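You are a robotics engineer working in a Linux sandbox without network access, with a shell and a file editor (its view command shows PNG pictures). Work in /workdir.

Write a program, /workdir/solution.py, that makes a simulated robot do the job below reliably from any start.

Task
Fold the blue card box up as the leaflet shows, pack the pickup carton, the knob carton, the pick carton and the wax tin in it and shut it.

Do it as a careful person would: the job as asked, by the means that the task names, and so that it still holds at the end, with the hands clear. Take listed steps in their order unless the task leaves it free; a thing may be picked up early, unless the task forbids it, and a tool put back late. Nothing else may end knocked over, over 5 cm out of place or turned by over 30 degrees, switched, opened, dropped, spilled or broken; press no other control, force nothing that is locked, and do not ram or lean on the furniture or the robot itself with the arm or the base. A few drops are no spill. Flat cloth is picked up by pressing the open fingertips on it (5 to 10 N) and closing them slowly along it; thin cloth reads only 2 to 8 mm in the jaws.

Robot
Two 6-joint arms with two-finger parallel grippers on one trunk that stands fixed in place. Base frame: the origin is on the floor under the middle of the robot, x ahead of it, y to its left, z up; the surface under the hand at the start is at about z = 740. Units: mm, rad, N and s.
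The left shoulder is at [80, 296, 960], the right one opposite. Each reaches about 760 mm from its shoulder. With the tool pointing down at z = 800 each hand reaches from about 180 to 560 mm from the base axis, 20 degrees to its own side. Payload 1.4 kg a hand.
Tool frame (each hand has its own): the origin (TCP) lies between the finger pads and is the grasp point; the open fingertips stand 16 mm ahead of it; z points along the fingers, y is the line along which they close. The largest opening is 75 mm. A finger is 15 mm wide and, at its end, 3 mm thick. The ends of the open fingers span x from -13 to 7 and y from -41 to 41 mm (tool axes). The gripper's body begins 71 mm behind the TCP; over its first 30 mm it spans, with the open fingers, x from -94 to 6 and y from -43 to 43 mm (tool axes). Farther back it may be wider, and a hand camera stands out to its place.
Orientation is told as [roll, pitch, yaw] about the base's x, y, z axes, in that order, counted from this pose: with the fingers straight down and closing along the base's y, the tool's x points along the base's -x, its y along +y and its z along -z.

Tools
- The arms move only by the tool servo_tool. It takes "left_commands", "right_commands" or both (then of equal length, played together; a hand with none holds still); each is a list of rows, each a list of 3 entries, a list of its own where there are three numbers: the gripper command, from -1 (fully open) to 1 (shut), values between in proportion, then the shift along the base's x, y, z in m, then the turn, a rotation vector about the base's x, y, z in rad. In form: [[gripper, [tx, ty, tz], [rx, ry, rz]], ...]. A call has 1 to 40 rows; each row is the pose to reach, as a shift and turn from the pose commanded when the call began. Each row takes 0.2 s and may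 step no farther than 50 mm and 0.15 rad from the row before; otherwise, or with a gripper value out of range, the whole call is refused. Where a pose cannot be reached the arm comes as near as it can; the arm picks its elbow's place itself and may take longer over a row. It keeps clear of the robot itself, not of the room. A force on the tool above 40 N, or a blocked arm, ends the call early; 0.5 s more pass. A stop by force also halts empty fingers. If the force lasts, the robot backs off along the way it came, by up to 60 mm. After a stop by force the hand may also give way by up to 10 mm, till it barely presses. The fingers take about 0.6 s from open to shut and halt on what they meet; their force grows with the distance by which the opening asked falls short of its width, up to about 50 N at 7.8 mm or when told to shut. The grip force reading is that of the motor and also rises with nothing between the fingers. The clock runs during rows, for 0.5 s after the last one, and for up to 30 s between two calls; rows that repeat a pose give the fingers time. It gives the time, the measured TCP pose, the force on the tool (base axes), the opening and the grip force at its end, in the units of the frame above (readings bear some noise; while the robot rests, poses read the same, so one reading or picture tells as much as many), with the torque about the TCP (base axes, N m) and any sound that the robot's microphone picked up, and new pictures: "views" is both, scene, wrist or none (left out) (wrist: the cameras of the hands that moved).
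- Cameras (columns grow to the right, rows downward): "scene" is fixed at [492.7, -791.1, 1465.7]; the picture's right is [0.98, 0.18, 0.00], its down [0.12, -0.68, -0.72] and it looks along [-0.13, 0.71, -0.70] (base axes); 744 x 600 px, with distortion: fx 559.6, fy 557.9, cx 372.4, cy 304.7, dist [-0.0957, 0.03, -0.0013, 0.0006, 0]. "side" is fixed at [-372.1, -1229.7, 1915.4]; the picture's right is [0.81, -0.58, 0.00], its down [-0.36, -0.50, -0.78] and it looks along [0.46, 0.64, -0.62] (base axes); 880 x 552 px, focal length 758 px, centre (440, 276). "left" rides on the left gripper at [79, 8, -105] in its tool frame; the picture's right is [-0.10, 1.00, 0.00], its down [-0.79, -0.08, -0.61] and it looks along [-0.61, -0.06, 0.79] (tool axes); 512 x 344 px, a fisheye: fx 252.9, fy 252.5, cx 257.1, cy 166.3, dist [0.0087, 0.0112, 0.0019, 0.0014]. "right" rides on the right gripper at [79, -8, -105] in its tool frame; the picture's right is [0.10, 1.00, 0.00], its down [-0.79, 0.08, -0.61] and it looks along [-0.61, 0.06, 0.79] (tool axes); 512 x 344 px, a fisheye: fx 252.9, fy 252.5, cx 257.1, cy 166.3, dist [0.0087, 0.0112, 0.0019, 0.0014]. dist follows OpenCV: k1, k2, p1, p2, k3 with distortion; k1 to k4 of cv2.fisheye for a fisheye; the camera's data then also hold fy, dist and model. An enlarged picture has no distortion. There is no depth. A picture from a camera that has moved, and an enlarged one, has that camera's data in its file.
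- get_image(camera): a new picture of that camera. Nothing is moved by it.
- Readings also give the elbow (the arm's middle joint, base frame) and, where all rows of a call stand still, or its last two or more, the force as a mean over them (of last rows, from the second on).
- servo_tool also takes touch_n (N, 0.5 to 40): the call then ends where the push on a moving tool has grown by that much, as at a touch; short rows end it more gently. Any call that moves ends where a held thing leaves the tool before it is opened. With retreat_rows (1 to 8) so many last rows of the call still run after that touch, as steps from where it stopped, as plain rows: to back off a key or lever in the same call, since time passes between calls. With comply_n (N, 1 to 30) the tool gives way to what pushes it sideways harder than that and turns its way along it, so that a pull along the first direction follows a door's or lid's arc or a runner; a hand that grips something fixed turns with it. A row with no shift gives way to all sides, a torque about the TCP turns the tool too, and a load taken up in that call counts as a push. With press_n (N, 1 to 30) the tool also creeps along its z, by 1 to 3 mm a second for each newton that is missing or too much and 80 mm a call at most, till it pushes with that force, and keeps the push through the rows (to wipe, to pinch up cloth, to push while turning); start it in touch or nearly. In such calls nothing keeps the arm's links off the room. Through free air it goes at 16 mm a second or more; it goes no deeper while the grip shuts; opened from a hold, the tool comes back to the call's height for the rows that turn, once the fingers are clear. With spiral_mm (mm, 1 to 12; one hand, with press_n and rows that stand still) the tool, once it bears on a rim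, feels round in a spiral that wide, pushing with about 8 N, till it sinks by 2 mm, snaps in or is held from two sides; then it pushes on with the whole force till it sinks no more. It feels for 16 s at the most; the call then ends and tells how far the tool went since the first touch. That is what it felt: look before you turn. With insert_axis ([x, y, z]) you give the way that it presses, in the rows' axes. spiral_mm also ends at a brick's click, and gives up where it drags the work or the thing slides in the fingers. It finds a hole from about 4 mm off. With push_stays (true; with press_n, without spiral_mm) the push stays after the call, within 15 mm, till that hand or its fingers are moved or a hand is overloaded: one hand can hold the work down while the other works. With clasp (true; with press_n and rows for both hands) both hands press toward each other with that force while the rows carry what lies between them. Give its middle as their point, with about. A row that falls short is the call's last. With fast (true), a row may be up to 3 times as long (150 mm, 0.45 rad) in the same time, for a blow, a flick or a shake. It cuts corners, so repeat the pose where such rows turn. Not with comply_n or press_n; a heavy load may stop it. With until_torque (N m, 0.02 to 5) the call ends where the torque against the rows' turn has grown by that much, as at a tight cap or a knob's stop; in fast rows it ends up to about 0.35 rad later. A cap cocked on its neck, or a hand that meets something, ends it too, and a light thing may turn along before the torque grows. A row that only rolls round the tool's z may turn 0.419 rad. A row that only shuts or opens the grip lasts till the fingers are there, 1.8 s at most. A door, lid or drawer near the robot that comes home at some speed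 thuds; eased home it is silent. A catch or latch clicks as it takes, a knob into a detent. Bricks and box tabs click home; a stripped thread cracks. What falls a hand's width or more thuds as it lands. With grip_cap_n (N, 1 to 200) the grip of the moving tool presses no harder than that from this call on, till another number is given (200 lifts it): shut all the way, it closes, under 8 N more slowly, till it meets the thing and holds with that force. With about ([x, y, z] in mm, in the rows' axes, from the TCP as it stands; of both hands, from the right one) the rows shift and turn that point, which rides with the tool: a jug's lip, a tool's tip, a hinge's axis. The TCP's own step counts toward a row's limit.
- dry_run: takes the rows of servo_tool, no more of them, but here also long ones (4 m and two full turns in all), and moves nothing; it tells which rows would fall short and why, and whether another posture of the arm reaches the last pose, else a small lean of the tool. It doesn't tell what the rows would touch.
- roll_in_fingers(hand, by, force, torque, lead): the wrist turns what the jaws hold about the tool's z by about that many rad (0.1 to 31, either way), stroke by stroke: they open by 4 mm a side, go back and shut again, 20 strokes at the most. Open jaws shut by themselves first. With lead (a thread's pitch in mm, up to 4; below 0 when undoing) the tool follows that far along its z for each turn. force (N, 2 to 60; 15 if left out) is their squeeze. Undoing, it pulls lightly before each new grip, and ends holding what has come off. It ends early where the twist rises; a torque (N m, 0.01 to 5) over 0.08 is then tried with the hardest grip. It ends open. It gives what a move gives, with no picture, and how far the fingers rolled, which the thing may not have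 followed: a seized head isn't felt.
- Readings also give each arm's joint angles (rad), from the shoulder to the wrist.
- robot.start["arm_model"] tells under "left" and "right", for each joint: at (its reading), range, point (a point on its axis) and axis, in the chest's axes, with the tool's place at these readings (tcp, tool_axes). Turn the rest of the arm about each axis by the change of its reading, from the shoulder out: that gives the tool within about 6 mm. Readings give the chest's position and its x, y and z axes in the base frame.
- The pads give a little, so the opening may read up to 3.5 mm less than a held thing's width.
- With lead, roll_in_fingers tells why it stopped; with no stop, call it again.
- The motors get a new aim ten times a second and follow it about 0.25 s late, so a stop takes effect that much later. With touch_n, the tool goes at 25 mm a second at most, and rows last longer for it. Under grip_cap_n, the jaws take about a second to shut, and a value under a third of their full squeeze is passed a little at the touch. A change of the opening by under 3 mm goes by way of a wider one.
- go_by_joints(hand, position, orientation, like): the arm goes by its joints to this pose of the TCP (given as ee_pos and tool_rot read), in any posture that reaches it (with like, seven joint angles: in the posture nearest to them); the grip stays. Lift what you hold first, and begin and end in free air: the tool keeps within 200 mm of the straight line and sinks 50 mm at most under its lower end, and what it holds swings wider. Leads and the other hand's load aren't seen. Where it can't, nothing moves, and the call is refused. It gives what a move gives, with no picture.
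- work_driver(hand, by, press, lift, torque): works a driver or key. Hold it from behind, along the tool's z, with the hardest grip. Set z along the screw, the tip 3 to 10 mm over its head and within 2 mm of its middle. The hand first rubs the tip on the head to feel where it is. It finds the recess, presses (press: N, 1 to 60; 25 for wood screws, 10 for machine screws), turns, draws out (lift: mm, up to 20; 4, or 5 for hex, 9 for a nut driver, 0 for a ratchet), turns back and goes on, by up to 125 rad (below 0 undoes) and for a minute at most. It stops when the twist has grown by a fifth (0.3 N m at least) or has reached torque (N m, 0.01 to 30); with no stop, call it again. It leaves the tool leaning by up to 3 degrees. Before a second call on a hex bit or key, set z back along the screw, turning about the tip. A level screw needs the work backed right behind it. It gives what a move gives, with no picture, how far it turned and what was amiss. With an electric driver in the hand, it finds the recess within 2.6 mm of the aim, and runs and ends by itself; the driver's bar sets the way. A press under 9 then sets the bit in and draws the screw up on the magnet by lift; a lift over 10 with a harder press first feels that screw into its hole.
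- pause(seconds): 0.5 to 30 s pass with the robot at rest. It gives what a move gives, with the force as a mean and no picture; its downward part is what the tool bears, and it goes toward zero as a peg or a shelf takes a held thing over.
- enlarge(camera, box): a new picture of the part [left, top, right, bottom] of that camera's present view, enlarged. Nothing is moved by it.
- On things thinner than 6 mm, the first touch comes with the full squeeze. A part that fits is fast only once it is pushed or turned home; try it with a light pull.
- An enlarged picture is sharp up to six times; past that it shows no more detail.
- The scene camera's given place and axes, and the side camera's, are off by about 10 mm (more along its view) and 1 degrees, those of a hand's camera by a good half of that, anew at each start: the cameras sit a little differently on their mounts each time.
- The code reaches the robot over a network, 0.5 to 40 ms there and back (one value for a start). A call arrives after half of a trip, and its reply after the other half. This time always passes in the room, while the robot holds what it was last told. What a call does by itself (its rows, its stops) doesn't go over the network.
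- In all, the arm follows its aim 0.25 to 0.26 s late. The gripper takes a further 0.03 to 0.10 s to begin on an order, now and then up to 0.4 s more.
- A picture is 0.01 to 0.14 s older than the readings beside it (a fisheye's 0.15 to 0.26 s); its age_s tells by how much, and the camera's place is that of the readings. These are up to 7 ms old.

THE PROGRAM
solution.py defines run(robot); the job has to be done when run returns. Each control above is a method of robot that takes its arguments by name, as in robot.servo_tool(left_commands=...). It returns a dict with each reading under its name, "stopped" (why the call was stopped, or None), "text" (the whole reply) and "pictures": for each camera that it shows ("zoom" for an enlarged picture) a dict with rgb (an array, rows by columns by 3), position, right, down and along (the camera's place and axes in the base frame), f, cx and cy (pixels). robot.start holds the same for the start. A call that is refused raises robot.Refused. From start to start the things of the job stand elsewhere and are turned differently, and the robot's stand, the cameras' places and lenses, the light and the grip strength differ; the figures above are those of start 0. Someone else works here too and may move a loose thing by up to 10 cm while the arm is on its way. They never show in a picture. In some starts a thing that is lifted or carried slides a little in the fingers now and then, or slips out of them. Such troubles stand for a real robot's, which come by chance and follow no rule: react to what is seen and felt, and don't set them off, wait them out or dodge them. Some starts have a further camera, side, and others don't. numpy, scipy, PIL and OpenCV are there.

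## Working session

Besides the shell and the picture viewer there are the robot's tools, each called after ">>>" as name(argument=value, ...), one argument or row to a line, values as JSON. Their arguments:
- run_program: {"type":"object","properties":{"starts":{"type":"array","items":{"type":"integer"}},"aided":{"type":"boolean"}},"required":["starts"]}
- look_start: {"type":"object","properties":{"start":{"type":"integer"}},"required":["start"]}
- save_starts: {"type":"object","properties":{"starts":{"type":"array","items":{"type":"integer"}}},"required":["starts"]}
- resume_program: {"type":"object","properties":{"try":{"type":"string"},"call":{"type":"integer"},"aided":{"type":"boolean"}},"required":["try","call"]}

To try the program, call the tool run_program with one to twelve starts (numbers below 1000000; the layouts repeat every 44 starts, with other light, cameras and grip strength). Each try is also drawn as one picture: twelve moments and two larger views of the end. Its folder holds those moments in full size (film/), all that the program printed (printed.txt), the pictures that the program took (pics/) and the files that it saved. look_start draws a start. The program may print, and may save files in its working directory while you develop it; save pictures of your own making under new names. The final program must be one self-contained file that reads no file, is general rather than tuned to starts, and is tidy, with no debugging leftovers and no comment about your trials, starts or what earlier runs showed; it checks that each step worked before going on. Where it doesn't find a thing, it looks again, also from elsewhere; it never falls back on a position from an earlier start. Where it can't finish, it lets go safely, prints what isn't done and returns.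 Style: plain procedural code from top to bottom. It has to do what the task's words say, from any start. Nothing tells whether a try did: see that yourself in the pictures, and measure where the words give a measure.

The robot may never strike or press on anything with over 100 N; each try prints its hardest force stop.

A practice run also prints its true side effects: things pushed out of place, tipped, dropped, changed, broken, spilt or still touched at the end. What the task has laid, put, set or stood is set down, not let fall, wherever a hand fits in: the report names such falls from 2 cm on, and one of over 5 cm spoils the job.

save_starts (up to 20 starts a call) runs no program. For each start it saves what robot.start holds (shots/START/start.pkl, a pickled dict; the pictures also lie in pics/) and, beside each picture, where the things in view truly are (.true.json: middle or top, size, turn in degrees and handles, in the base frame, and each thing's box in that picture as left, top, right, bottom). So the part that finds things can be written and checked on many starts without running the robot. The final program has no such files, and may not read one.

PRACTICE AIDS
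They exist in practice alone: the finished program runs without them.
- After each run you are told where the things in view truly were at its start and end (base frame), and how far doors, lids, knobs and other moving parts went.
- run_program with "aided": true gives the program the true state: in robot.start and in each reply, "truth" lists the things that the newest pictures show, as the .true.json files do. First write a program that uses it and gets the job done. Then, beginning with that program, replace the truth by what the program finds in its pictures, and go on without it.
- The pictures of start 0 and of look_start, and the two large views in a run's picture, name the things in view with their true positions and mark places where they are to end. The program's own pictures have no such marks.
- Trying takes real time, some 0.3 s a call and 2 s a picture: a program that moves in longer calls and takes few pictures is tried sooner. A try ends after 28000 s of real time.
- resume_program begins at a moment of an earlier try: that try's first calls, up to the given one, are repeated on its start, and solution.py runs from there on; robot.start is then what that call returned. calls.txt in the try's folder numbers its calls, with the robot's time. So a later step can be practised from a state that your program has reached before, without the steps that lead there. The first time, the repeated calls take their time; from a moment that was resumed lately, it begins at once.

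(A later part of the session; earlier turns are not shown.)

```bash
cd /workdir/dev; cat src/4_plan.py src/5_motion.py
```

```text
# ---------------------------------------------------------------- clearances

# Balls that cover an arm: link, centre in its axes, radius, and the finger that it rides on.
ARM_BALLS = [(1, 60, 0, 60, 30, 0), (1, 131, 0, 55, 36, 0), (1, 190, 0, 60, 28, 0), (2, 4, 13, -2, 41, 0),
             (2, 1, -17, -1, 38, 0), (2, 71, 0, -79, 36, 0), (2, 67, 0, -48, 33, 0), (3, -10, 0, 2, 35, 0),
             (3, 0, 0, -26, 31, 0), (4, -44, 0, -110, 30, 0), (4, 86, 0, -124, 15, 0), (4, 41, 0, -116, 7, 0)]
ARM_BALLS += [(4, x, y, -80, 11, 0) for x in (-5, -45, -85) for y in (-35, 35)]
FINGER_BALLS = [(4, x, f * r, TIP[2] - d, r, f) for f in (-1, 1) for d, r in ((12, 3), (28, 4.5), (48, 6.5), (70, 8.5))
                for x in (7 - r, -3 - 0.42 * d, r - 13 - 0.84 * d)]
BALLS = np.array(ARM_BALLS + FINGER_BALLS, float)
RADII = BALLS[:, 4]
BODY = len(ARM_BALLS)
PLATE = np.array([[-200, -480, 845], [160, 480, 905]])  # what the arms stand on
AMPLE = 22.0  # more clearance than this is no better

room = {'near': 0.0, 'far': 900.0}  # x of the table's near edge and of the leaflet's foot


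def balls_at(hand, q, gap):
    parts = links(hand, q)
    centres = []
    for link in range(1, 5):
        origin, R = parts[link]
        own = BALLS[BALLS[:, 0] == link]
        local = own[:, 1:4] + np.multiply.outer(np.multiply.outer(gap, own[:, 5]), [0, 0.5, 0])
        centres.append(origin[..., None, :] + local @ np.swapaxes(R, -1, -2))
    return np.concatenate(centres, -2)


def off_room(balls):
    """Clearance from the robot's own stand, the table and the leaning leaflet."""
    plate = norm(np.maximum(np.maximum(PLATE[0] - balls, balls - PLATE[1]), 0), axis=-1) - RADII - 3
    x, height = balls[..., :BODY, 0], balls[..., :BODY, 2] - TABLE
    leaflet = 0.82 * (room['far'] + 0.7 * height - x)
    return np.minimum(plate.min(-1), (np.minimum(leaflet, height) - RADII[:BODY]).min(-1))


def off_panels(balls, states, names=FOLDS):
    """Clearance from those of the named panels that are raised in these states."""
    least = np.full(balls.shape[:-2], 99.0)
    for state, name in product(states, names):
        if outline(state, name)[:, 2].max() > TABLE + 8:
            R, t = frame(state, name)
            local = (balls - t) @ R
            gaps = np.hypot(np.maximum(beyond_outline(name, local[..., :2]), 0), local[..., 2]) - RADII
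            least = np.minimum(least, gaps.min(-1) - HALF_CARD)
    return least


def off_arm(balls, others):
    """Clearance from the other arm in all of the given poses."""
    others = others.reshape(-1, len(BALLS), 3)
    flat = others.reshape(-1, 3)
    squares = (balls * balls).sum(-1)[..., None] + (flat * flat).sum(-1) - 2 * balls @ flat.T
    return ((np.sqrt(np.maximum(squares, 0)) - np.tile(RADII, len(others))).min(-1) - RADII).min(-1) - 6


def off_limits(slack):
    """The joints' distance from their stops, as a clearance."""
    return 4 * deg(slack) - 8


def sweep(hand, way):
    """The arm's balls along a way, and its least clearance from the room and the joints' stops."""
    q, slack = inverse(hand, np.array([w.p for w in way]), np.array([w.R for w in way]))
    balls = balls_at(hand, q, np.array([w.gap for w in way]))
    least = min(off_limits(slack).min(), off_room(balls).min())
    if least > -20:
        aims = q + [joint_give(hand, qi, w.load) for qi, w in zip(q, way)]
        least = min(least, off_limits(np.minimum(aims - JOINT_MIN, JOINT_MAX - aims).min()) + 8)
    return balls, least


# ---------------------------------------------------------------- choosing hands and grasps

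HOLD_POSES = [(lean, from_rotvec(rad(lean) * np.array([cos(toward), sin(toward), 0])) @ spin(2, rad(yaw)) @ DOWNWARD)
              for lean, toward in [(0, 0)] + list(product((15, 28, 40), range(0, 360, 30)))
              for yaw in range(-180, 180, 30)]
# Places to hold the box down: u, v and a cost.
ON_FLOOR = [(u, v, abs(u) / 30) for u in (-60, -30, 0, 30, 60) for v in (-50, -20, 15, 50)]
ON_FRONT = [(u, v, v / 12) for u in (-60, -20, 20, 60) for v in (110, 165)]
ON_LID = [(u, v, abs(u) / 30) for u in (-60, -30, 0, 30, 60) for v in (-155, -185, -220)]

Plan = namedtuple('Plan', 'score hand grasp balls hold')
NO_PLAN = Plan(-99, None, None, None, None)


def options(**choices):
    """All grasps that these choices give, the earlier choices being the preferred ones."""
    return [(1.5 * sum(rank for rank, _ in picks), {key: value for key, (_, value) in zip(choices, picks)})
            for picks in product(*map(enumerate, choices.values()))]


def plan_hold(hand, states, spots, others):
    """The best way for this hand to press the box down, clear of the folding and the other arm."""
    spots = [s for s in spots if over_floor(states[0], s[0], s[1], 0)[0] > room['near'] + 25]
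    if not spots:
        return -99, None
    tips = np.array([over_floor(states[0], u, v, 2 * HALF_CARD) for u, v, _ in spots])
    spot, pose = np.divmod(np.arange(len(spots) * len(HOLD_POSES)), len(HOLD_POSES))
    R = np.array([R for _, R in HOLD_POSES])[pose]
    cost = (np.array([lean for lean, _ in HOLD_POSES])[pose] / 12) ** 2 + np.array(spots)[spot, 2]
    q, slack = inverse(hand, tips[spot] - R @ TIP, R)
    usable = np.flatnonzero(off_limits(slack) > 0)
    best = (-99, None)
    for chunk in np.array_split(usable[np.argsort(cost[usable])], 1 + len(usable) // 150):
        if not len(chunk) or best[0] > AMPLE - cost[chunk[0]]:
            break
        balls = balls_at(hand, q[chunk], np.zeros(len(chunk)))
        least = np.min([off_limits(slack[chunk]), off_room(balls), off_arm(balls, others),
                        1.5 * off_panels(balls, states)], 0)
        score = np.minimum(least, AMPLE) - cost[chunk] * np.clip(least / AMPLE, 0, 0.9)
        k = chunk[score.argmax()]
        if score.max() > best[0]:
            best = (score.max(), (spots[spot[k]][:2], R[k]))
    return best


def plan(box, make_way, grasps, touched=(), states=None, spots=None, clutter=None):
    """The best grasp for a move and, if spots are given, how the other hand holds the box."""
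    still = [name for name in FOLDS if name not in carried_by(touched)]
    rated = []
    for cost, grasp in grasps:
        balls, least = sweep(grasp['hand'], make_way(grasp))
        if least > -20:
            least = min(least, 1.5 * off_panels(balls, [box], still).min() + 6)
            if clutter is not None:
                least = min(least, (np.maximum(on_map(clutter, balls), balls[..., 2] - TABLE - 36) - RADII).min() + 10)
        score = min(least, AMPLE) - cost * np.clip(least / AMPLE, 0, 0.9)
        rated.append(Plan(score, grasp['hand'], grasp, balls, None))
    rated.sort(key=lambda option: -option.score)
    if spots is None:
        return rated[0]
    best = rated[0]._replace(score=-99)
    for option in rated[:10]:
        if option.score <= best.score or best.score > 12:
            break
        score, hold = plan_hold(OTHER[option.hand], states, spots, option.balls)
        if min(score, option.score) > best.score:
            best = option._replace(score=min(score, option.score), hold=hold)
    return best


def plan_lift(box, name):
    def on_table(grasp):
        return lift_way(box, name, grasp)[1].p[0] > room['near'] + 12 + 36 * (name in ('side-', 'wing-'))
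    reach = 12 if name.startswith('wing') else 35
    grasps = options(hand=('right', 'left'), flip=(1, -1), along=(0, -reach, reach), pitch=(3, -3))
    grasps = [option for option in grasps if on_table(option[1])]
    return plan(box, lambda grasp: lift_way(box, name, grasp), grasps, [name]) if grasps else NO_PLAN


def fold_way(box, name, grasp, over):
    if over < box[name] + 25:
        return nudge_way(box, name, grasp, over)
    return (ear_way if 'ear' in name else push_way)(box, name, grasp, over)


def plan_fold(box, name, over):
    if 'ear' in name:
        grasps = options(hand=('left', 'right'), yaw=(0, 180), lean=(20, 35), pitch=(0, -15, 15, -30, 30))
    else:
        reach = 15 if name.startswith('wing') else 45
        grasps = options(hand=('right', 'left'), flip=(1, -1), along=(0, -reach, reach), pitch=(0, -12, 12, -22, 22))
    if 'lid' in lineage(name):
        spots = ON_LID
    else:
        spots = ON_FLOOR + (ON_FRONT if name.startswith('side') and box['inner'] < 5 else [])

    def key_poses(grasp):
        before, during, after = fold_way(box, name, grasp, over)
        return before + during[3::4] + [during[-1], after[-1]]
    states = [{**box, name: angle} for angle in np.linspace(box[name], over, 5)]
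    return plan(box, key_poses, grasps, [name], states, spots)


def plan_roll(box):
    def key_poses(grasp):
        return roll_way(box, grasp)[::2] + [astride_front(box, grasp, height, 38) for height in (7, 70)]
    states = [state for state, _ in roll_states(box)[::2]]
    return plan(box, key_poses, options(hand=('left',), pitch=(0, -6, 6)), ['front', 'side+', 'side-'], states,
                [spot for spot in ON_FLOOR if abs(spot[0]) < 40 and spot[1] < 0])


def standing_walls(box):
    return [name for name in ('front', 'side-', 'side+') if 70 < box[name] < 105]


def drag_point(box):
    return np.r_[point(box, 'floor', 0, -60)[:2], 0]


def plan_move(box, goal):
    """How to move the box: by a wall, or, while none stands, by pressing on it."""
    walls = standing_walls(box)
    if not walls:
        grasps = options(hand=('right', 'left'), yaw=(0, 30, -30, 60, -60), pitch=(0, -12, -24))
        return plan(box, lambda grasp: drag_way(drag_point(box), drag_point(goal), 3, grasp, 60), grasps)
    grasps = options(hand=('right', 'left'), wall=walls, flip=(1, -1), along=(0, -40, 40), pitch=(0, -15, 15, -28, 28))

    def key_poses(grasp):
        return [pinch_wall(state, grasp['wall'], grasp, height, 36) for state in (box, goal) for height in (25, 80)]
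    return plan(box, key_poses, grasps, FOLDS)


# ---------------------------------------------------------------- moving the arms

link = {}  # the robot
now = {}  # its latest readings
# For each arm: its goal (a way point), the aim last sent, the lead that makes up for joint
# friction, the true joints less the read ones, and where it holds the box down, if it does.
arms = {}
box = {}  # the box as it is believed to be


def measured(hand):
    R = Rotation.from_euler('xyz', now[hand + '_tool_rot']).as_matrix() @ DOWNWARD
    return Way(np.array(now[hand + '_ee_pos'], float), R, opening(hand))


def opening(hand):
    return float(np.clip(now[hand + '_finger_gap'], 0, 75))


def true_joints(hand):
    return joints_at(hand, measured(hand)) + arms[hand]['offset']


def true_pose(hand):
    return Way(*forward(hand, true_joints(hand)), opening(hand))


def goal(hand):
    return arms[hand]['goal']


def balls_of(hand):
    return balls_at(hand, true_joints(hand), opening(hand))


def between(a, b, s):
    return Way(a.p + (b.p - a.p) * s, from_rotvec(to_rotvec(b.R @ a.R.T) * s) @ a.R, b.gap,
               a.load + (b.load - a.load) * s)


def apart(a, b):
    return norm(a.p - b.p), norm(to_rotvec(a.R @ b.R.T))


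def send(hand, aims, **extra):
    """Plays aims as rows of servo_tool. Gives False where a held thing slipped out meanwhile."""
    arm, kept = arms[hand], True
    while aims:
        rows, last = [], arm['aim']
        for aim in aims:
            far, turned = apart(last, aim)
            count = 1 + int(max(far / 48, turned / 0.14))
            rows += [between(last, aim, (i + 1) / count) for i in range(count)]
            last = aim
        commands = [[float(np.clip(1 - row.gap / 37.5, -1, 1)), ((row.p - arm['aim'].p) / 1000).tolist(),
                     to_rotvec(row.R @ arm['aim'].R.T).tolist()] for row in rows[:40]]
        try:
            now.update(link['robot'].servo_tool(**{hand + '_commands': commands}, **extra))
        except link['robot'].Refused as refusal:
            raise Setback(str(refusal)) from None
        arm['aim'], aims, stop = rows[:40][-1], rows[40:], now['stopped']
        if 'click' in now['text']:
            link['clicked'] = True
        if stop:  # a stop sets both arms' aims back to where the arms are
            holding = arms[OTHER[hand]]['aim']
            for each in SIDE:
                arms[each]['aim'] = measured(each)._replace(gap=arms[each]['aim'].gap)
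            if 'left the tool' not in stop:
                raise Setback(stop)
            kept, aims = False, rows[int(stop.split('row ')[1].split()[0]) - 1:]
            send(OTHER[hand], [holding])
    return kept


def play(hand, rows):
    """Sends true way points, making up for the joints' offsets, friction and give."""
    arm, aims = arms[hand], []
    lead, before = arm['lead'], joints_at(hand, arm['goal'])
    for row in rows:
        q, slack = inverse(hand, row.p, row.R)
        lead = np.clip(lead + 1.5 * (q - before), np.minimum(-JOINT_FRICTION, lead), np.maximum(JOINT_FRICTION, lead))
        aim, before = q - arm['offset'] + lead + joint_give(hand, q, row.load), q
        if min(slack, (aim - JOINT_MIN).min(), (JOINT_MAX - aim).min()) < -0.09:
            raise Setback('out of reach')
        aims.append(Way(*forward(hand, np.clip(aim, JOINT_MIN + 0.006, JOINT_MAX - 0.006)), row.gap))
    arm.update(goal=rows[-1], lead=lead)
    return send(hand, aims)


def move(hand, *ways, step=30):
    """Goes through way points, at most `step` mm a row."""
    rows, last = [], goal(hand)
    for way in ways:
        far, turned = apart(last, way)
        change = way.gap - last.gap
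        count = max(1, int(np.ceil(max(far / step, turned / min(0.12, step / 60), abs(change) / max(1.5 * step, 6.5),
                                       norm((way.load - last.load)[:3]) / 3) - 1e-6)))
        stages = max(1, min(count, int(abs(change) / 3.2)))  # the fingers take no smaller steps
        for s in np.arange(1, count + 1) / count:
            rows.append(between(last, way, s)._replace(gap=last.gap + change * np.ceil(s * stages - 1e-9) / stages))
        last = way
    return play(hand, rows)


def grip(hand, gap, rows=3):
    return play(hand, [goal(hand)._replace(gap=gap)] * rows)


def settle(hand, within=1.2, times=2):
    """Makes up for what the joints' friction has left of the way."""
    arm = arms[hand]
    for _ in range(times):
        if norm(true_pose(hand).p - goal(hand).p) < within:
            return
        short = joints_at(hand, goal(hand)) - true_joints(hand)
        arm['lead'] = np.clip(arm['lead'] + short * (1 + 0.5 * (short * arm['lead'] < 0)),
                              -3 * JOINT_FRICTION, 3 * JOINT_FRICTION)
        play(hand, [goal(hand)])


def wait(seconds):
    now.update(link['robot'].pause(seconds=seconds))


def set_offset(hand, offset):
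    """Takes a new estimate of the joints' offsets without moving the arm."""
    arm = arms[hand]
    p, R = forward(hand, joints_at(hand, arm['goal']) + offset - arm['offset'])
    arm.update(goal=arm['goal']._replace(p=p, R=R), offset=offset)


def raised(hand, p, R, height):
    """Joint angles for these poses, lifted until the hand's lowest point is at this height."""
    corners = np.array([(0, 40, 16), (0, -40, 16), (90, 0, -115), (-94, 43, -71), (-94, -43, -71)])
    lowest = p[..., 2] + (R[..., 2, :] @ corners.T).min(-1)
    q = inverse(hand, p + np.maximum(0, height - lowest)[..., None] * UP, R)[0]
    return np.clip(q, JOINT_MIN + 0.05, JOINT_MAX - 0.05)


def route(hand, target):
    """The joint angles of a free way to the target, and whether the other arm is clear of it."""
    ends = np.array([joints_at(hand, goal(hand)), joints_at(hand, target)])
    other, best = balls_of(OTHER[hand]), None
    for height, first, last in product((815, 860, 920, 990), (0, 130), (0, 130)):
        stops = [ends[0]]
        for way, aside in ((goal(hand), 0), (goal(hand), first), (target, last), (target, 0)):
            low = min(height, 860) if max(first, last) and not aside else height
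            stops.append(raised(hand, way.p + [0, SIDE[hand] * aside, 0], way.R, low))
        stops.append(ends[1])
        legs = [np.linspace(a, b, 2 + int(np.abs(b - a).max() / 0.06))[1:] for a, b in zip(stops, stops[1:])
                if np.abs(b - a).max() > 1e-3]
        legs = [raised(hand, *forward(hand, leg), min(height, 860, TABLE + 75)) if 0 < i < len(legs) - 1 else leg
                for i, leg in enumerate(legs)]
        q = np.vstack([ends[:1], *legs])
        balls = balls_at(hand, q, np.full(len(q), max(target.gap, goal(hand).gap)))
        clear = np.array([off_arm(balls, other), off_room(balls), off_panels(balls, [box])])
        lack = np.maximum(np.minimum(12, clear[:, [0, -1]].min(1) - 3) - clear.min(1), 0)
        cost = 10 * lack.sum() + np.abs(np.diff(q, axis=0)).max(1).sum()
        if best is None or cost < best[0]:
            best = (cost, q, lack[0] < 4 and clear[0, -1] > 0)
        if not lack.any() and not max(first, last):
            break
    return best[1:]


def travel(hand, target):
    """Goes over everything to the target."""
    let_go(hand)
    q, free = route(hand, target)
    if not free and arms[OTHER[hand]]['hold'] is None and not is_parked(OTHER[hand]):
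        park(OTHER[hand])
        q, free = route(hand, target)
    set_offset(hand, rad(belief['mean'][OFFSETS[hand]]))
    gap = min(goal(hand).gap, target.gap)
    ways, last = [], q[0]
    for qi in q[1:-1]:
        if np.abs(qi - last).max() > 0.065:
            ways.append(Way(*forward(hand, qi), gap if len(ways) < 2 else target.gap))
            last = qi
    return move(hand, *ways, target, step=45)


def parking(hand):
    return Way(np.array([290, 330.0 * SIDE[hand], 990]), DOWNWARD, goal(hand).gap)


def is_parked(hand):
    return norm(goal(hand).p - parking(hand).p) < 40


def park(hand):
    if not is_parked(hand):
        travel(hand, parking(hand))


def stand_aside(plan):
    """Parks the idle arm if it is in the way of a plan."""
    if off_arm(plan.balls, balls_of(OTHER[plan.hand])).min() < 25:
        park(OTHER[plan.hand])


def carrying(hand):
    return goal(hand).gap == 0 and opening(hand) > 25


def hold_down(hand, u, v, R, force, height=2 * HALF_CARD):
    """Presses the box on the table with the shut fingertips."""
    def at(above, down=0.0):
        return fingertip(over_floor(box, u, v, height + above), R, 0, -down * UP)
    approach(hand, lambda: at(45))
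    move(hand, at(7))
    settle(hand, 2)
    move(hand, at(-4), at(-2, bearable(deg(np.arccos(-R[2, 2])), force)), step=4)
    arms[hand]['hold'] = (u, v)
    expect_slide(2.5)


def brace(hand, force):
    """Changes the force of a hand that holds the box down."""
    way = goal(hand)
    move(hand, fingertip(way.p + way.R @ TIP, way.R, 0, force))


def let_go(hand):
    if arms[hand]['hold'] is not None:
        arms[hand]['hold'] = None
        way = goal(hand)
        move(hand, shifted(way, 2 * UP), shifted(way, 10 * UP), step=8)
        expect_slide(2.5)


def back_off():
    """After a setback: takes all force off, lets go of the box and lifts both hands clear."""
    for hand in sorted(SIDE, key=lambda each: arms[each]['hold'] is not None):
        pose, asked = true_pose(hand), goal(hand).gap
        arms[hand].update(goal=pose._replace(gap=asked), lead=np.zeros(6), hold=None)
        if pose.gap > asked + 1.5 and not carrying(hand):
            grip(hand, min(75, pose.gap + 16))
        if pose.p[2] < 900:
            move(hand, Way(*forward(hand, raised(hand, pose.p + 15 * UP, pose.R, 830)), goal(hand).gap), step=15)
    expect_slide(8)
```

```bash
cd /workdir/dev; cat src/6_sight.py src/7_table.py
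```

```text
# ---------------------------------------------------------------- seeing the box
# One Gaussian belief holds the box's state and, for each arm, its joints' lasting offsets,
# their further offsets in the present posture, and its camera's offset on its mount.

STATE_KEYS = ['x', 'y', 'turn'] + FOLDS
OFFSETS, POSTURE, MOUNT = ({hand: len(STATE_KEYS) + 18 * i + 6 * k + np.arange(6) for i, hand in enumerate(SIDE)}
                           for k in range(3))
belief = {}
lenses = {}
# A picture: the arm's joints and opening, the other arm's balls, whether the hand carries a spare, the
# pixels that no arm covers, the colours, their blueness (1 on the card, 0 or less elsewhere) and its contrast.
Shot = namedtuple('Shot', 'hand q gap others laden seen rgb blue contrast', defaults=[None] * 5)
Camera = namedtuple('Camera', 'position axes lens')
Edges = namedtuple('Edges', 'points pixels normals panel weight')


def start_belief(start):
    spread = np.r_[200, 200, 40, np.full(len(FOLDS), 0.3), np.tile(np.r_[[1.2] * 3, [2.2] * 3, [0.3] * 6, [7] * 3, [0.6] * 3], 2)]
    belief.update(mean=np.r_[400, -130, np.zeros(len(spread) - 2)], cov=np.diag(spread ** 2))
    box.update(state_of(belief['mean']))
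    for hand in SIDE:
        picture, tool = start['pictures'][hand], measured(hand)
        axes = np.array([picture[k] for k in ('right', 'down', 'along')]).T
        focal, centre = np.array([picture['f'], picture['fy']]), np.array([picture['cx'], picture['cy']])
        flat = (np.moveaxis(np.indices(picture['rgb'].shape[:2])[::-1], 0, -1) - centre) / focal
        bent = angle = norm(flat, axis=-1, keepdims=True) + 1e-9
        for _ in range(4):
            angle = bent / np.polyval([*picture['dist'][::-1], 1], angle * angle)
        lenses[hand] = dict(at=(picture['position'] - tool.p) @ tool.R, dist=picture['dist'], focal=focal,
                            centre=centre, axes=Rotation.from_matrix(tool.R.T @ axes).as_matrix(),
                            rays=np.concatenate([flat / bent * np.sin(angle), np.cos(angle)], -1),
                            circle=(bent[..., 0] < 1.09).astype(np.uint8))


def state_of(mean):
    return dict(zip(STATE_KEYS, map(float, mean)))


def redraw(index, value, spread):
    belief['mean'][index] = value
    belief['cov'][index] = belief['cov'][:, index] = 0
    belief['cov'][index, index] = np.square(spread)


def expect(spread, values):
    """Sets what a move should have made of some of the box's state."""
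    for key, value in values.items():
        redraw(STATE_KEYS.index(key), value, spread / 2 if key == 'turn' else spread)
    box.update(values)


def expect_slide(spread):
    """A touch may have shifted the box, and its raised panels a little."""
    loose = [3 + i for i, name in enumerate(FOLDS) if box[name] > 4 and doubt(name) < 2]
    belief['cov'][[0, 1, 2], [0, 1, 2]] += np.square([spread, spread, spread / 2.5])
    belief['cov'][loose, loose] += 1.5 ** 2


def doubt(key):
    index = STATE_KEYS.index(key)
    return np.sqrt(belief['cov'][index, index])


def seen_from(shot, mean=None):
    """The tool's true pose at a shot."""
    mean = belief['mean'] if mean is None else mean
    return forward(shot.hand, shot.q + rad(mean[OFFSETS[shot.hand]] + mean[POSTURE[shot.hand]]))


def camera(shot, mean=None):
    mean = belief['mean'] if mean is None else mean
    (p, R), lens, mount = seen_from(shot, mean), lenses[shot.hand], mean[MOUNT[shot.hand]]
    return Camera(p + R @ (lens['at'] + mount[:3]), R @ from_rotvec(rad(mount[3:])) @ lens['axes'], lens)


def project(cam, points):
    local = (points - cam.position) @ cam.axes
    radius = np.hypot(local[..., 0], local[..., 1]) + 1e-9
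    angle = np.minimum(np.arctan2(radius, local[..., 2]), 1.6)
    bent = angle * np.polyval([*cam.lens['dist'][::-1], 1], angle * angle)
    return local[..., :2] * (bent / radius)[..., None] * cam.lens['focal'] + cam.lens['centre']


def on_plane(cam, height):
    """For each pixel, the x and y at which its ray is this high over the table."""
    rays = cam.lens['rays'] @ cam.axes.T
    return cam.position[:2] + rays[..., :2] * (TABLE + height - cam.position[2]) / np.minimum(rays[..., 2:], -0.01)


def sample(image, pixels, order=1):
    return ndimage.map_coordinates(image, [pixels[..., 1], pixels[..., 0]], order=order)


def fill_hull(mask, pixels, value):
    hull = cv2.convexHull(np.round(np.clip(pixels, -2000, 2000) * 8).astype(np.int32))
    cv2.fillConvexPoly(mask, hull, value, shift=3)


def masked(shot):
    """The shot with the pixels marked that neither arm covers."""
    cam = camera(shot)
    mask = cam.lens['circle'].copy()
    p, R = seen_from(shot)
    parts = [[(x, f * (shot.gap / 2 + y), TIP[2] - d) for d in (0, 40, 78) for x in (8, -13 - 0.84 * d)
              for y in (0, 3.5 + 0.26 * d)] for f in (-1, 1)]
    parts.append(list(product((-94, -40, 8), (-62, 0, 62), (-95, -58))))
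    if shot.laden:
        parts.append(list(product((-48, 40), (-25, 25), (-12, 22))))
    for part in parts:
        fill_hull(mask, project(cam, p + np.array(part) @ R.T), 0)
    ring = np.array([(cos(a), sin(a), 0) for a in range(0, 360, 45)]) @ cam.axes.T
    for group in ([0, 1, 2], [2, 3, 4], [3, 4, 5, 6], [3, 7, 8], [8, 9], [9, 10, 11], list(range(12, len(BALLS)))):
        if ((shot.others[group] - cam.position) @ cam.axes[:, 2]).min() > 5:
            hull = shot.others[group, None] + (RADII[group, None, None] + 5) * ring
            fill_hull(mask, project(cam, hull).reshape(-1, 2), 0)
    return shot._replace(seen=cv2.erode(mask, np.ones((9, 9), np.uint8), borderValue=0))


def make_shot(hand, picture):
    rgb = cv2.GaussianBlur(picture['rgb'].astype(np.float32), (0, 0), 0.7)
    blue = (rgb[..., 2] - rgb[..., 0]) / (rgb.sum(-1) + 40)
    card = blue[blue > 0.1]
    return masked(Shot(hand, joints_at(hand, measured(hand)), opening(hand), balls_of(OTHER[hand]), carrying(hand),
                       None, rgb, blue / (np.median(card) if len(card) > 500 else 0.25), rgb[..., 2] - 0.8 * rgb[..., 0]))


def take_shot(hand):
    send(hand, [arms[hand]['aim']], views='wrist')
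    pictures = now['pictures'] if hand in now['pictures'] else link['robot'].get_image(camera=hand)['pictures']
    return make_shot(hand, pictures[hand])


def rim_samples(name, spacing=6.0):
    """Points round a panel: u, v, the outward direction, and whether the card is cut there."""
    corners, rows = PANELS[name].outline, []
    hinges = [other for other in FOLDS if name in (other, PANELS[other].parent)]
    for a, b in zip(corners, np.roll(corners, -1, 0)):
        length = norm(b - a)
        along = (b - a) / length
        cut = all(np.abs((np.array([a, b]) - PANELS[other].hinge) @ PANELS[other].outward).max() > 0.1 for other in hinges)
        rows += [(*(a + along * s), along[1], -along[0], cut) for s in np.arange(4, length - 3, spacing)]
    return np.array(rows)


RIMS = {name: rim_samples(name) for name in PANELS}


def first_hit(frames, origin, rays):
    """How far along each ray, in ray lengths, it first meets the card."""
    nearest = np.full(len(rays), np.inf)
    for name, (R, t) in frames.items():
        start, step = (origin - t) @ R, rays @ R
        s = -start[2] / np.where(np.abs(step[:, 2]) < 1e-9, 1e-9, step[:, 2])
        hit = (s > 0) & (s < nearest) & (beyond_outline(name, start[:2] + s[:, None] * step[:, :2]) < 0)
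        nearest[hit] = s[hit]
    return nearest


def edges_in_view(shot, mean, names=PANELS):
    """The places at which the picture should show blue card ending against something else."""
    cam, state = camera(shot, mean), state_of(mean)
    frames = {name: frame(state, name) for name in PANELS}
    parts = []
    for index, (name, (R, t)) in enumerate(frames.items()):
        if name in names:
            rim, face = RIMS[name], R[:, 2] * np.sign((cam.position - t) @ R[:, 2])
            parts.append(np.c_[rim[:, :2] @ R[:, :2].T + t + HALF_CARD * face, rim[:, 2:4] @ R[:, :2].T,
                               np.tile(face, (len(rim), 1)), rim[:, 4], np.full(len(rim), index)])
    parts = np.vstack(parts)
    parts = parts[sample(shot.seen, project(cam, parts[:, :3]), 0) > 0]
    points, outward, face, cut = parts[:, :3], parts[:, 3:6], parts[:, 6:9], parts[:, 9] > 0
    rays, along = points - cam.position, np.cross(face, outward)
    pixel = norm(rays, axis=1) / cam.lens['focal'][0]
    aside = np.cross(along, rays)
    aside *= (np.sign((aside * outward).sum(1)) / (norm(aside, axis=1) + 1e-9))[:, None]
    rim_width = -2 * HALF_CARD * (face * aside).sum(1) * cut / pixel
    open_view = first_hit(frames, cam.position, rays - 1.5 * pixel[:, None] * aside) > 1 - 1 / (pixel * 253)
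    against_card = np.isfinite(first_hit(frames, cam.position, rays + 3 * pixel[:, None] * aside))
    keep = open_view & (~against_card | (rim_width > 2.2)) & (norm(np.cross(along, rays), axis=1) > 70 * pixel)
    points = points[keep]
    pixels = project(cam, points)
    normals = (project(cam, points + along[keep]) - pixels)[:, ::-1] * [1, -1]
    normals *= (np.sign((normals * (project(cam, points + aside[keep]) - pixels)).sum(1)) / norm(normals, axis=1))[:, None]
    return Edges(points, pixels, normals, parts[keep, 10].astype(int), np.where(cut[keep], 1.0, 0.4))


def find_edges(shot, edges, reach):
    """How far along its normal each edge lies in the picture; NaN where there is none."""
    s = np.arange(-reach.max() - 3, reach.max() + 3.1, 0.5)
    lines = edges.pixels[:, None] + edges.normals[:, None] * s[:, None]
    blue, contrast, seen = sample(shot.blue, lines), sample(shot.contrast, lines), sample(shot.seen, lines, 0)
    drop = contrast[:, 3:-7] - contrast[:, 7:-3]
    inside, outside = blue[:, 1:-11], blue[:, 10:-2]
    left, peak, right, s = drop[:, :-2], drop[:, 1:-1], drop[:, 2:], s[6:-6]
    good = ((peak >= left) & (peak > right) & (peak > 5) & (inside > 0.4) & (inside - outside > 0.3)
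            & (seen[:, 10:-2] > 0) & (np.abs(s) <= reach[:, None]))
    rating = good * np.minimum(inside - outside, 1) * np.exp(-0.7 * (s / reach[:, None]) ** 2)
    i, k = np.arange(len(rating)), rating.argmax(1)
    bend = np.minimum(left[i, k] - 2 * peak[i, k] + right[i, k], -1e-6)
    return np.where(good[i, k], s[k] + np.clip(0.25 * (left[i, k] - right[i, k]) / bend, -0.5, 0.5), np.nan)


def edge_slopes(shot, mean, edges):
    """How each edge moves along its normal, in pixels, with each number of the belief."""
    hand, cam, state, points = shot.hand, camera(shot, mean), state_of(mean), edges.points
    gradient = np.stack([((project(cam, points + 0.5 * e) - edges.pixels) * edges.normals).sum(1) / 0.5
                         for e in np.eye(3)], 1)

    def about(axis, pivot):
        return rad((np.cross(points - pivot, gradient) * axis).sum(1))
    slopes = np.zeros((len(points), len(mean)))
    slopes[:, :2] = gradient[:, :2]
    slopes[:, 2] = about(UP, frame(state)[1])
    for i, name in enumerate(FOLDS):
        pivot, axes = hinge(state, name)
        moved = [list(PANELS).index(other) for other in carried_by([name])]
        slopes[:, 3 + i] = about(axes[:, 0], pivot) * np.isin(edges.panel, moved)
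    q = shot.q + rad(mean[OFFSETS[hand]] + mean[POSTURE[hand]])
    slopes[:, OFFSETS[hand]] = slopes[:, POSTURE[hand]] = -np.stack([about(*j) for j in zip(*joint_axes(hand, q))], 1)
    R = forward(hand, q)[1]
    slopes[:, MOUNT[hand]] = -np.c_[gradient @ R, np.stack([about(axis, cam.position) for axis in R.T], 1)]
    return slopes


def fit(shot, mean, prior, spread, names=PANELS, widest=24.0):
    """Fits a belief (prior, spread) to the named panels' edges. Gives its mean and covariance."""
    mean, cov, stiffness = mean.copy(), spread, np.linalg.inv(spread)
    for widest in np.maximum(widest * 0.62 ** np.arange(8), 2.5):
        edges = edges_in_view(shot, mean, names)
        if len(edges.points) < 8:
            break
        slopes = edge_slopes(shot, mean, edges)
        reach = np.clip(3 * np.sqrt(((slopes @ spread) * slopes).sum(1)), 2.5, widest)
        off = find_edges(shot, edges, reach)
        found = np.isfinite(off)
        slopes, off, scale, change = slopes[found], off[found], np.maximum(reach[found] / 3, 0.8), np.zeros(len(mean))
        for _ in range(4):
            weight = edges.weight[found] / (1 + ((off - slopes @ change) / scale) ** 2) / np.maximum(scale, 1.5) ** 2
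            cov = np.linalg.inv(stiffness + slopes.T * weight @ slopes)
            change = cov @ (slopes.T @ (weight * off) + stiffness @ (prior - mean))
        mean += change
    return mean, (cov + cov.T) / 2


def agreement(shot, mean, names=PANELS):
    """For each edge that should be in view: its panel, its weight, and whether it is there."""
    edges = edges_in_view(shot, mean, names)
    if not len(edges.points):
        return edges.panel, edges.weight, np.zeros(0, bool)
    return edges.panel, edges.weight, np.isfinite(find_edges(shot, edges, np.full(len(edges.points), 1.8)))


def scan_fold(shot, mean, name):
    """The angle of a fold that agrees best with the picture."""
    index = STATE_KEYS.index(name)
    angles = np.arange(-30 if 'ear' in name else -2, 126, 2.0)
    ratings = []
    for angle in angles:
        trial = mean.copy()
        trial[index] = angle
        _, weight, there = agreement(shot, trial, carried_by([name]))
        ratings.append((weight * (there - 0.4)).sum() - 0.5 * np.log1p(((angle - mean[index]) / doubt(name)) ** 2))
    return angles[np.argmax(np.convolve(ratings, [0.25, 0.5, 0.25], 'same'))]


def search_box(shot, mean, span, turns):
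    """The box's place, within a span of the believed one, that best covers the picture's blue."""
    cam, state = camera(shot, mean), state_of(mean)
    frames = {name: frame(state, name) for name in PANELS}
    R, t = frames['floor']
    card, around = [], []
    for name, (Q, s) in frames.items():
        rim = RIMS[name][::6]
        card.append((rim[:, :2] - 6 * rim[:, 2:4]) @ Q[:, :2].T + s)
        around.append((rim[:, :2] + 12 * rim[:, 2:4]) @ Q[:, :2].T + s)
    card, around = np.vstack(card), np.vstack(around)
    around = around[np.isinf(first_hit(frames, cam.position, around - cam.position))]
    local = (np.vstack([card, around]) - t) @ R
    signs = np.r_[np.ones(len(card)), -np.ones(len(around)) * len(card) / len(around)]
    evidence = cv2.GaussianBlur((2 * np.clip(2 * shot.blue, 0, 1) - 1) * shot.seen, (0, 0), 2.5)
    signs_on_blue, best = np.maximum(evidence, 0) + 0.35 * np.minimum(evidence, 0), mean[:3]
    for span, turns, count in ((span, turns, 21), (span / 7, turns / 7, 7)):
        shifts = np.array([(*best[:2] + d, t[2]) for d in product(np.linspace(-span, span, count), repeat=2)])
        turns = best[2] + np.linspace(-turns, turns, count)
        ratings = np.array([sample(signs_on_blue, project(cam, shifts[:, None] + local @ spin(2, rad(turn)).T), 0) @ signs
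                            for turn in turns])
        i, k = np.unravel_index(ratings.argmax(), ratings.shape)
        best = np.r_[shifts[k, :2], turns[i]]
    return best


def quality(shot, mean):
    _, weight, there = agreement(shot, mean)
    return (weight * there).sum() / (weight.sum() + 8)


def find_again(shot, prior, names):
    """Seeks a box that isn't where it should be. Gives the fit, its prior and added doubt."""
    start, cov = prior.copy(), belief['cov']
    start[:3] = search_box(shot, prior, *((220, 60) if doubt('x') > 50 else (120, 35)))
    mean = fit(shot, start, prior, cov, names)[0]
    if doubt('x') < 50 and quality(shot, mean) > 0.7 and (mean - prior) @ np.linalg.solve(cov, mean - prior) < 40:
        return mean, prior, cov  # it was the arm that was off
    cov = cov + np.diag(np.r_[30, 30, 10, np.zeros(len(prior) - 3)] ** 2)
    return fit(shot, start, start, cov, names)[0], start, cov


def study(shot):
    """Brings the belief up to date with a picture. Tells whether the picture bore it out."""
    redraw(POSTURE[shot.hand], 0, 0.3 + 0.06 * norm(goal(shot.hand).load[:3]))
    prior, cov = belief['mean'].copy(), belief['cov'].copy()
    loose = [name for name in FOLDS if doubt(name) > 6]
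    firm = [name for name in PANELS if name not in carried_by(loose)]
    mean = prior if doubt('x') > 50 else fit(shot, prior, prior, cov, firm)[0]
    _, weight, there = agreement(shot, mean, firm)
    if doubt('x') > 50 or (weight * there).sum() < 0.7 * weight.sum():
        other = find_again(shot, prior, firm)
        if quality(shot, other[0]) > quality(shot, mean) + 0.08:
            mean, prior, cov = other
    panel, _, there = agreement(shot, mean)
    for index, name in enumerate(PANELS):  # a panel that is not where it should be is sought, too
        own = there[panel == index]
        if name != 'floor' and (name in loose or len(own) > 7 and own.mean() < 0.3):
            trial = mean.copy()
            trial[2 + index] = scan_fold(shot, mean, name)
            if name in loose or quality(shot, trial) > quality(shot, mean) + 0.03:
                mean = trial
                prior[2 + index] = mean[2 + index]
                cov[2 + index, 2 + index] += 8 ** 2
                panel, _, there = agreement(shot, mean)
    mean, cov = fit(shot, mean, prior, cov, widest=4.0)
    panel, weight, there = agreement(shot, mean)
    if weight.sum() < 12 or (weight * there).sum() < 0.6 * weight.sum():
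        return agreement(shot, belief['mean'])[1].sum() < 15  # too little in view to tell
    unsure = {name: box[name] for name in loose
              if there[np.isin(panel, [list(PANELS).index(n) for n in carried_by([name])])].sum() < 6}
    belief.update(mean=mean, cov=cov)
    box.update(state_of(mean))
    expect(15, unsure)
    return True


def fingertips_in(shot, expected):
    """The pixels of the open fingers' dark tips, or None where the background is dark too."""
    bright = shot.rgb.max(-1)
    dark = np.clip((0.75 - bright / np.percentile(bright, 75)) / 0.4, 0, 1)
    labels = ndimage.label(dark > 0.5)[0]
    gripper = labels == np.bincount(labels[-40:, 150:360].ravel(), minlength=2)[1:].argmax() + 1
    found = []
    for column, row in np.round(expected).astype(int):
        window = np.s_[row - 45:row + 55, column - 45:column + 45]
        part = dark[window] * ndimage.binary_dilation(gripper[window], iterations=2)
        widths = part.sum(1)
        top = np.argmax(widths > 2.5)
        if not 0 < top < 90 or widths[top + 8] > 18:
            return None
        middle = (part[top:top + 2] * np.arange(90)).sum() / widths[top:top + 2].sum()
        found += [column - 45 + middle, row - 45 + np.interp(2.5, widths[top - 1:top + 1], [top - 1, top])]
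    return found


def calibrate_mount(shots):
    """Takes the camera's place on its hand from where it shows the open fingertips."""
    index, mean = MOUNT[shots[0].hand], belief['mean']
    p, R = seen_from(shots[0])
    tips = p + np.array([(6.5, -39, 16), (6.5, 39, 16)]) @ R.T

    def pixels(change):
        trial = mean.copy()
        trial[index] += change
        return project(camera(shots[0], trial), tips).ravel()
    found = [pair for pair in (fingertips_in(shot, pixels(0).reshape(2, 2)) for shot in shots) if pair]
    if not found:
        return
    cov = belief['cov'][np.ix_(index, index)]
    for _ in range(4):
        slopes = np.array([(pixels(0.01 * e) - pixels(0)) / 0.01 for e in np.eye(6)]).T
        gain = cov @ slopes.T @ np.linalg.inv(slopes @ cov @ slopes.T + 0.6 ** 2 * np.eye(4))
        mean[index] = gain @ (np.median(found, 0) - pixels(0) + slopes @ mean[index])
    belief['cov'][np.ix_(index, index)] = cov - gain @ slopes @ cov


# ---------------------------------------------------------------- seeing the table and the spares

# Length, width and height of each spare, and its place in the box: u, v and turn.
Item = namedtuple('Item', 'length width height slot')
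ITEMS = {'pickup carton': Item(82, 46, 26, (8, 0, -90)), 'knob carton': Item(56, 36, 24, (64, 5, -90)),
         'pick carton': Item(50, 38, 18, (-52, 28, 0)), 'wax tin': Item(47, 47, 19, (-52, -33, 0))}
items = {}  # x, y and turn of the spares that are still on the table

CELL = 4.0
MAP_CORNER = np.array([60.0, -780.0])
MAP = np.stack(np.meshgrid(MAP_CORNER[0] + CELL * np.arange(200), MAP_CORNER[1] + CELL * np.arange(350)), -1)


def item_outline(name, place):
    item = ITEMS[name]
    if item.length == item.width:
        corners = np.array([(cos(a), sin(a)) for a in range(0, 360, 20)])
    else:
        corners = np.array([(-1, -1), (1, -1), (1, 1), (-1, 1)])
    return corners * [item.length / 2, item.width / 2] @ spin(2, rad(place[2]))[:2, :2].T + place[:2]


def covered(outlines):
    """The map's cells under these convex outlines."""
    cells = np.zeros(MAP.shape[:2], np.uint8)
    for corners in outlines:
        fill_hull(cells, (corners[:, :2] - MAP_CORNER) / CELL, 1)
    return cells > 0


def footprint(states):
    return covered(outline(state, name) for state in states for name in PANELS)


def distance_to(cells):
    return CELL * np.minimum(cv2.distanceTransform((~cells).astype(np.uint8), cv2.DIST_L2, 5), 100)


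def on_map(values, points):
    return sample(values, (points[..., :2] - MAP_CORNER) / CELL)


def things(but=None):
    """The cells taken by all that lies about, but for the box and the named spare."""
    return room['clutter'] | covered(item_outline(name, place) for name, place in items.items() if name != but)


def hues(shot):
    """Against the table's colour, as logarithms: green over red, blue over red, and brightness."""
    logs = np.log(shot.rgb + 6)
    hue = np.stack([logs[..., 1] - logs[..., 0], logs[..., 2] - logs[..., 0], logs.max(-1)], -1)
    x, y = np.moveaxis(on_plane(camera(shot), 0), -1, 0)
    wood = (shot.seen > 0) & (x > room['near'] + 10) & (x < room['far']) & (np.abs(y + 100) < 450) & (hue[..., 1] < -0.3)
    lens = lenses[shot.hand]
    if wood.sum() > 12000 or 'wood' not in lens:
        lens['wood'] = np.median(hue[wood if wood.any() else shot.seen > 0], 0)
    return np.moveaxis(hue - lens['wood'], -1, 0)


def coloured(name, green, blue, bright):
    """The pixels that have a spare's colour, glare included."""
    if name == 'pickup carton':
        return (blue > 0.12) & (blue < 1.0) & (np.abs(green - 0.35 * blue) < 0.2) & (bright < 0.7 * blue - 0.55)
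    if name == 'knob carton':
        return (green - 0.45 * blue > 0.2) & (blue < 0.1) & (green < 0.4)
    if name == 'pick carton':
        return (green > 0.35) & (green - 0.6 * blue > 0.05) & (blue - green < 0.35)
    return green - 0.45 * blue < -0.25


def silhouette(cam, name, place, base):
    corners = item_outline(name, place)
    return project(cam, np.array([(*c, TABLE + base + z) for c in corners for z in (0, ITEMS[name].height)]))


def fit_item(shot, name, patch, place, base):
    """Fits a spare's silhouette to a patch of pixels. Gives how well it fits, and the place."""
    cam = camera(shot)
    rows, columns = np.nonzero(patch)
    pad = int(0.6 * max(np.ptp(rows), np.ptp(columns))) + 4
    corner = np.maximum([columns.min() - pad, rows.min() - pad], 0)
    window = np.s_[corner[1]:rows.max() + pad, corner[0]:columns.max() + pad]
    zoom = max(1, 80 // pad)
    own, seen = (cv2.resize(m[window].astype(np.uint8), None, fx=zoom, fy=zoom, interpolation=cv2.INTER_NEAREST)
                 for m in (patch, shot.seen))

    def overlap(trial):
        mask = np.zeros_like(own)
        fill_hull(mask, (silhouette(cam, name, trial, base) - corner + 0.5) * zoom - 0.5, 1)
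        whole, shown, common = (cv2.countNonZero(m) for m in (mask, mask & seen, mask & own))
        return common / (shown + cv2.countNonZero(own) - common) - 0.15 * (1 - shown / max(whole, 1))
    place = max((np.r_[place, turn] for turn in range(0, 180, 15)), key=overlap)
    for step in (6, 6, 3, 3, 1.5, 1.5, 0.7):
        for axis in np.diag([1, 1, 1.5]):
            place = max((place + k * step * axis for k in (0, -1, 1)), key=overlap)
    return overlap(place), place


def foreign(green, blue, bright):
    """The pixels that are not the table, lit or shaded."""
    return (np.abs(green) > 0.17) | (np.abs(blue) > 0.28) | (bright < -1.0)


def find_item(shot, name, base=0.0):
    """How well the picture shows this spare, from 0 to 1, and where."""
    cam, item, hue = camera(shot), ITEMS[name], hues(shot)
    ground = on_plane(cam, base + 0.7 * item.height)
    table = (shot.seen > 0) & (ground[..., 0] > room['near'] - 10) & (norm(ground - cam.position[:2], axis=-1) < 560)
    mask = cv2.morphologyEx((coloured(name, *hue) & table).astype(np.uint8), cv2.MORPH_CLOSE, np.ones((3, 3)))
    mask = cv2.morphologyEx(ndimage.binary_fill_holes(mask).astype(np.uint8), cv2.MORPH_OPEN, np.ones((4, 4)))
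    count, labels, stats, _ = cv2.connectedComponentsWithStats(mask & shot.seen)
    bare = ~foreign(*hue) | (shot.blue > 0.4)
    best = (0.0, None)
    for label in np.flatnonzero(stats[1:, cv2.CC_STAT_AREA] > 80) + 1:
        patch = labels == label
        place = ground[patch].mean(0)
        area = cv2.contourArea(cv2.convexHull(silhouette(cam, name, np.r_[place, 0], base).astype(np.float32)))
        if 0.4 < stats[label, cv2.CC_STAT_AREA] / area < 1.5:
            rating, place = fit_item(shot, name, patch, place, base)
            away = cv2.distanceTransform((~patch).astype(np.uint8), cv2.DIST_L2, 3) / np.sqrt(area)
            around = bare[(away > 0.15) & (away < 0.35) & (shot.seen > 0)]
            rating *= min(1, around.sum() / (0.65 * around.size + 1))
            best = max(best, (rating, place), key=lambda found: found[0])
    return best


def map_table(shots):
    """Finds the table's near edge and marks the cells at which the pictures show something else."""
    room.update(near=box['x'] - 100, far=box['x'] + 160)
    ground = np.dstack([MAP, np.full(MAP.shape[:2], TABLE)])
    weights, brightness, odd = [], [], []
    for shot in shots:
        cam, hue = camera(shot), hues(shot)
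        pixels = project(cam, ground)
        weights.append(sample(shot.seen, pixels, 0) * (norm(ground - cam.position, axis=-1) / 300) ** -4)
        brightness.append(sample(hue[2], pixels))
        odd.append(sample(foreign(*hue).astype(np.float32), pixels))
    total = np.sum(weights, 0)
    brightness, odd = (np.sum(np.multiply(weights, values), 0) / (total + 1e-9) for values in (brightness, odd))
    x, y = MAP[0, :, 0], MAP[:, 0, 1]
    step = np.where((total[:, 4:] > 0) & (total[:, :-4] > 0), np.clip(brightness[:, 4:] - brightness[:, :-4], -1, 1), 0)
    expected = (x[2:-2] < box['x'] - 80) & (x[2:-2] > box['x'] - 280)
    room['near'] = x[2 + np.argmax(step[np.abs(y + 100) < 350].mean(0) * expected)]
    clutter = ((odd > 0.55) | (total == 0)) & (distance_to(footprint([box])) > 14) & (MAP[..., 0] > room['near'] + 20)
    room['clutter'] = ndimage.binary_opening(clutter, np.ones((2, 2)))


def sort_clutter():
    """Takes the spares off the map and finds the leaflet's foot."""
    own = distance_to(covered(item_outline(name, place) for name, place in items.items()))
    labels = ndimage.label(room['clutter'])[0]
    small = [label for label in np.unique(labels[own < 10]) if (labels == label).sum() * CELL ** 2 < 16000]
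    room['clutter'] &= ~np.isin(labels, small) & (own > 16)
    x, taken = MAP[0, :, 0], room['clutter'][np.abs(MAP[:, 0, 1] - box['y']) < 200].mean(0)
    room['far'] = x[np.argmax((taken > 0.25) & (x > box['x'] + 100) | (x == x[-1]))]
```

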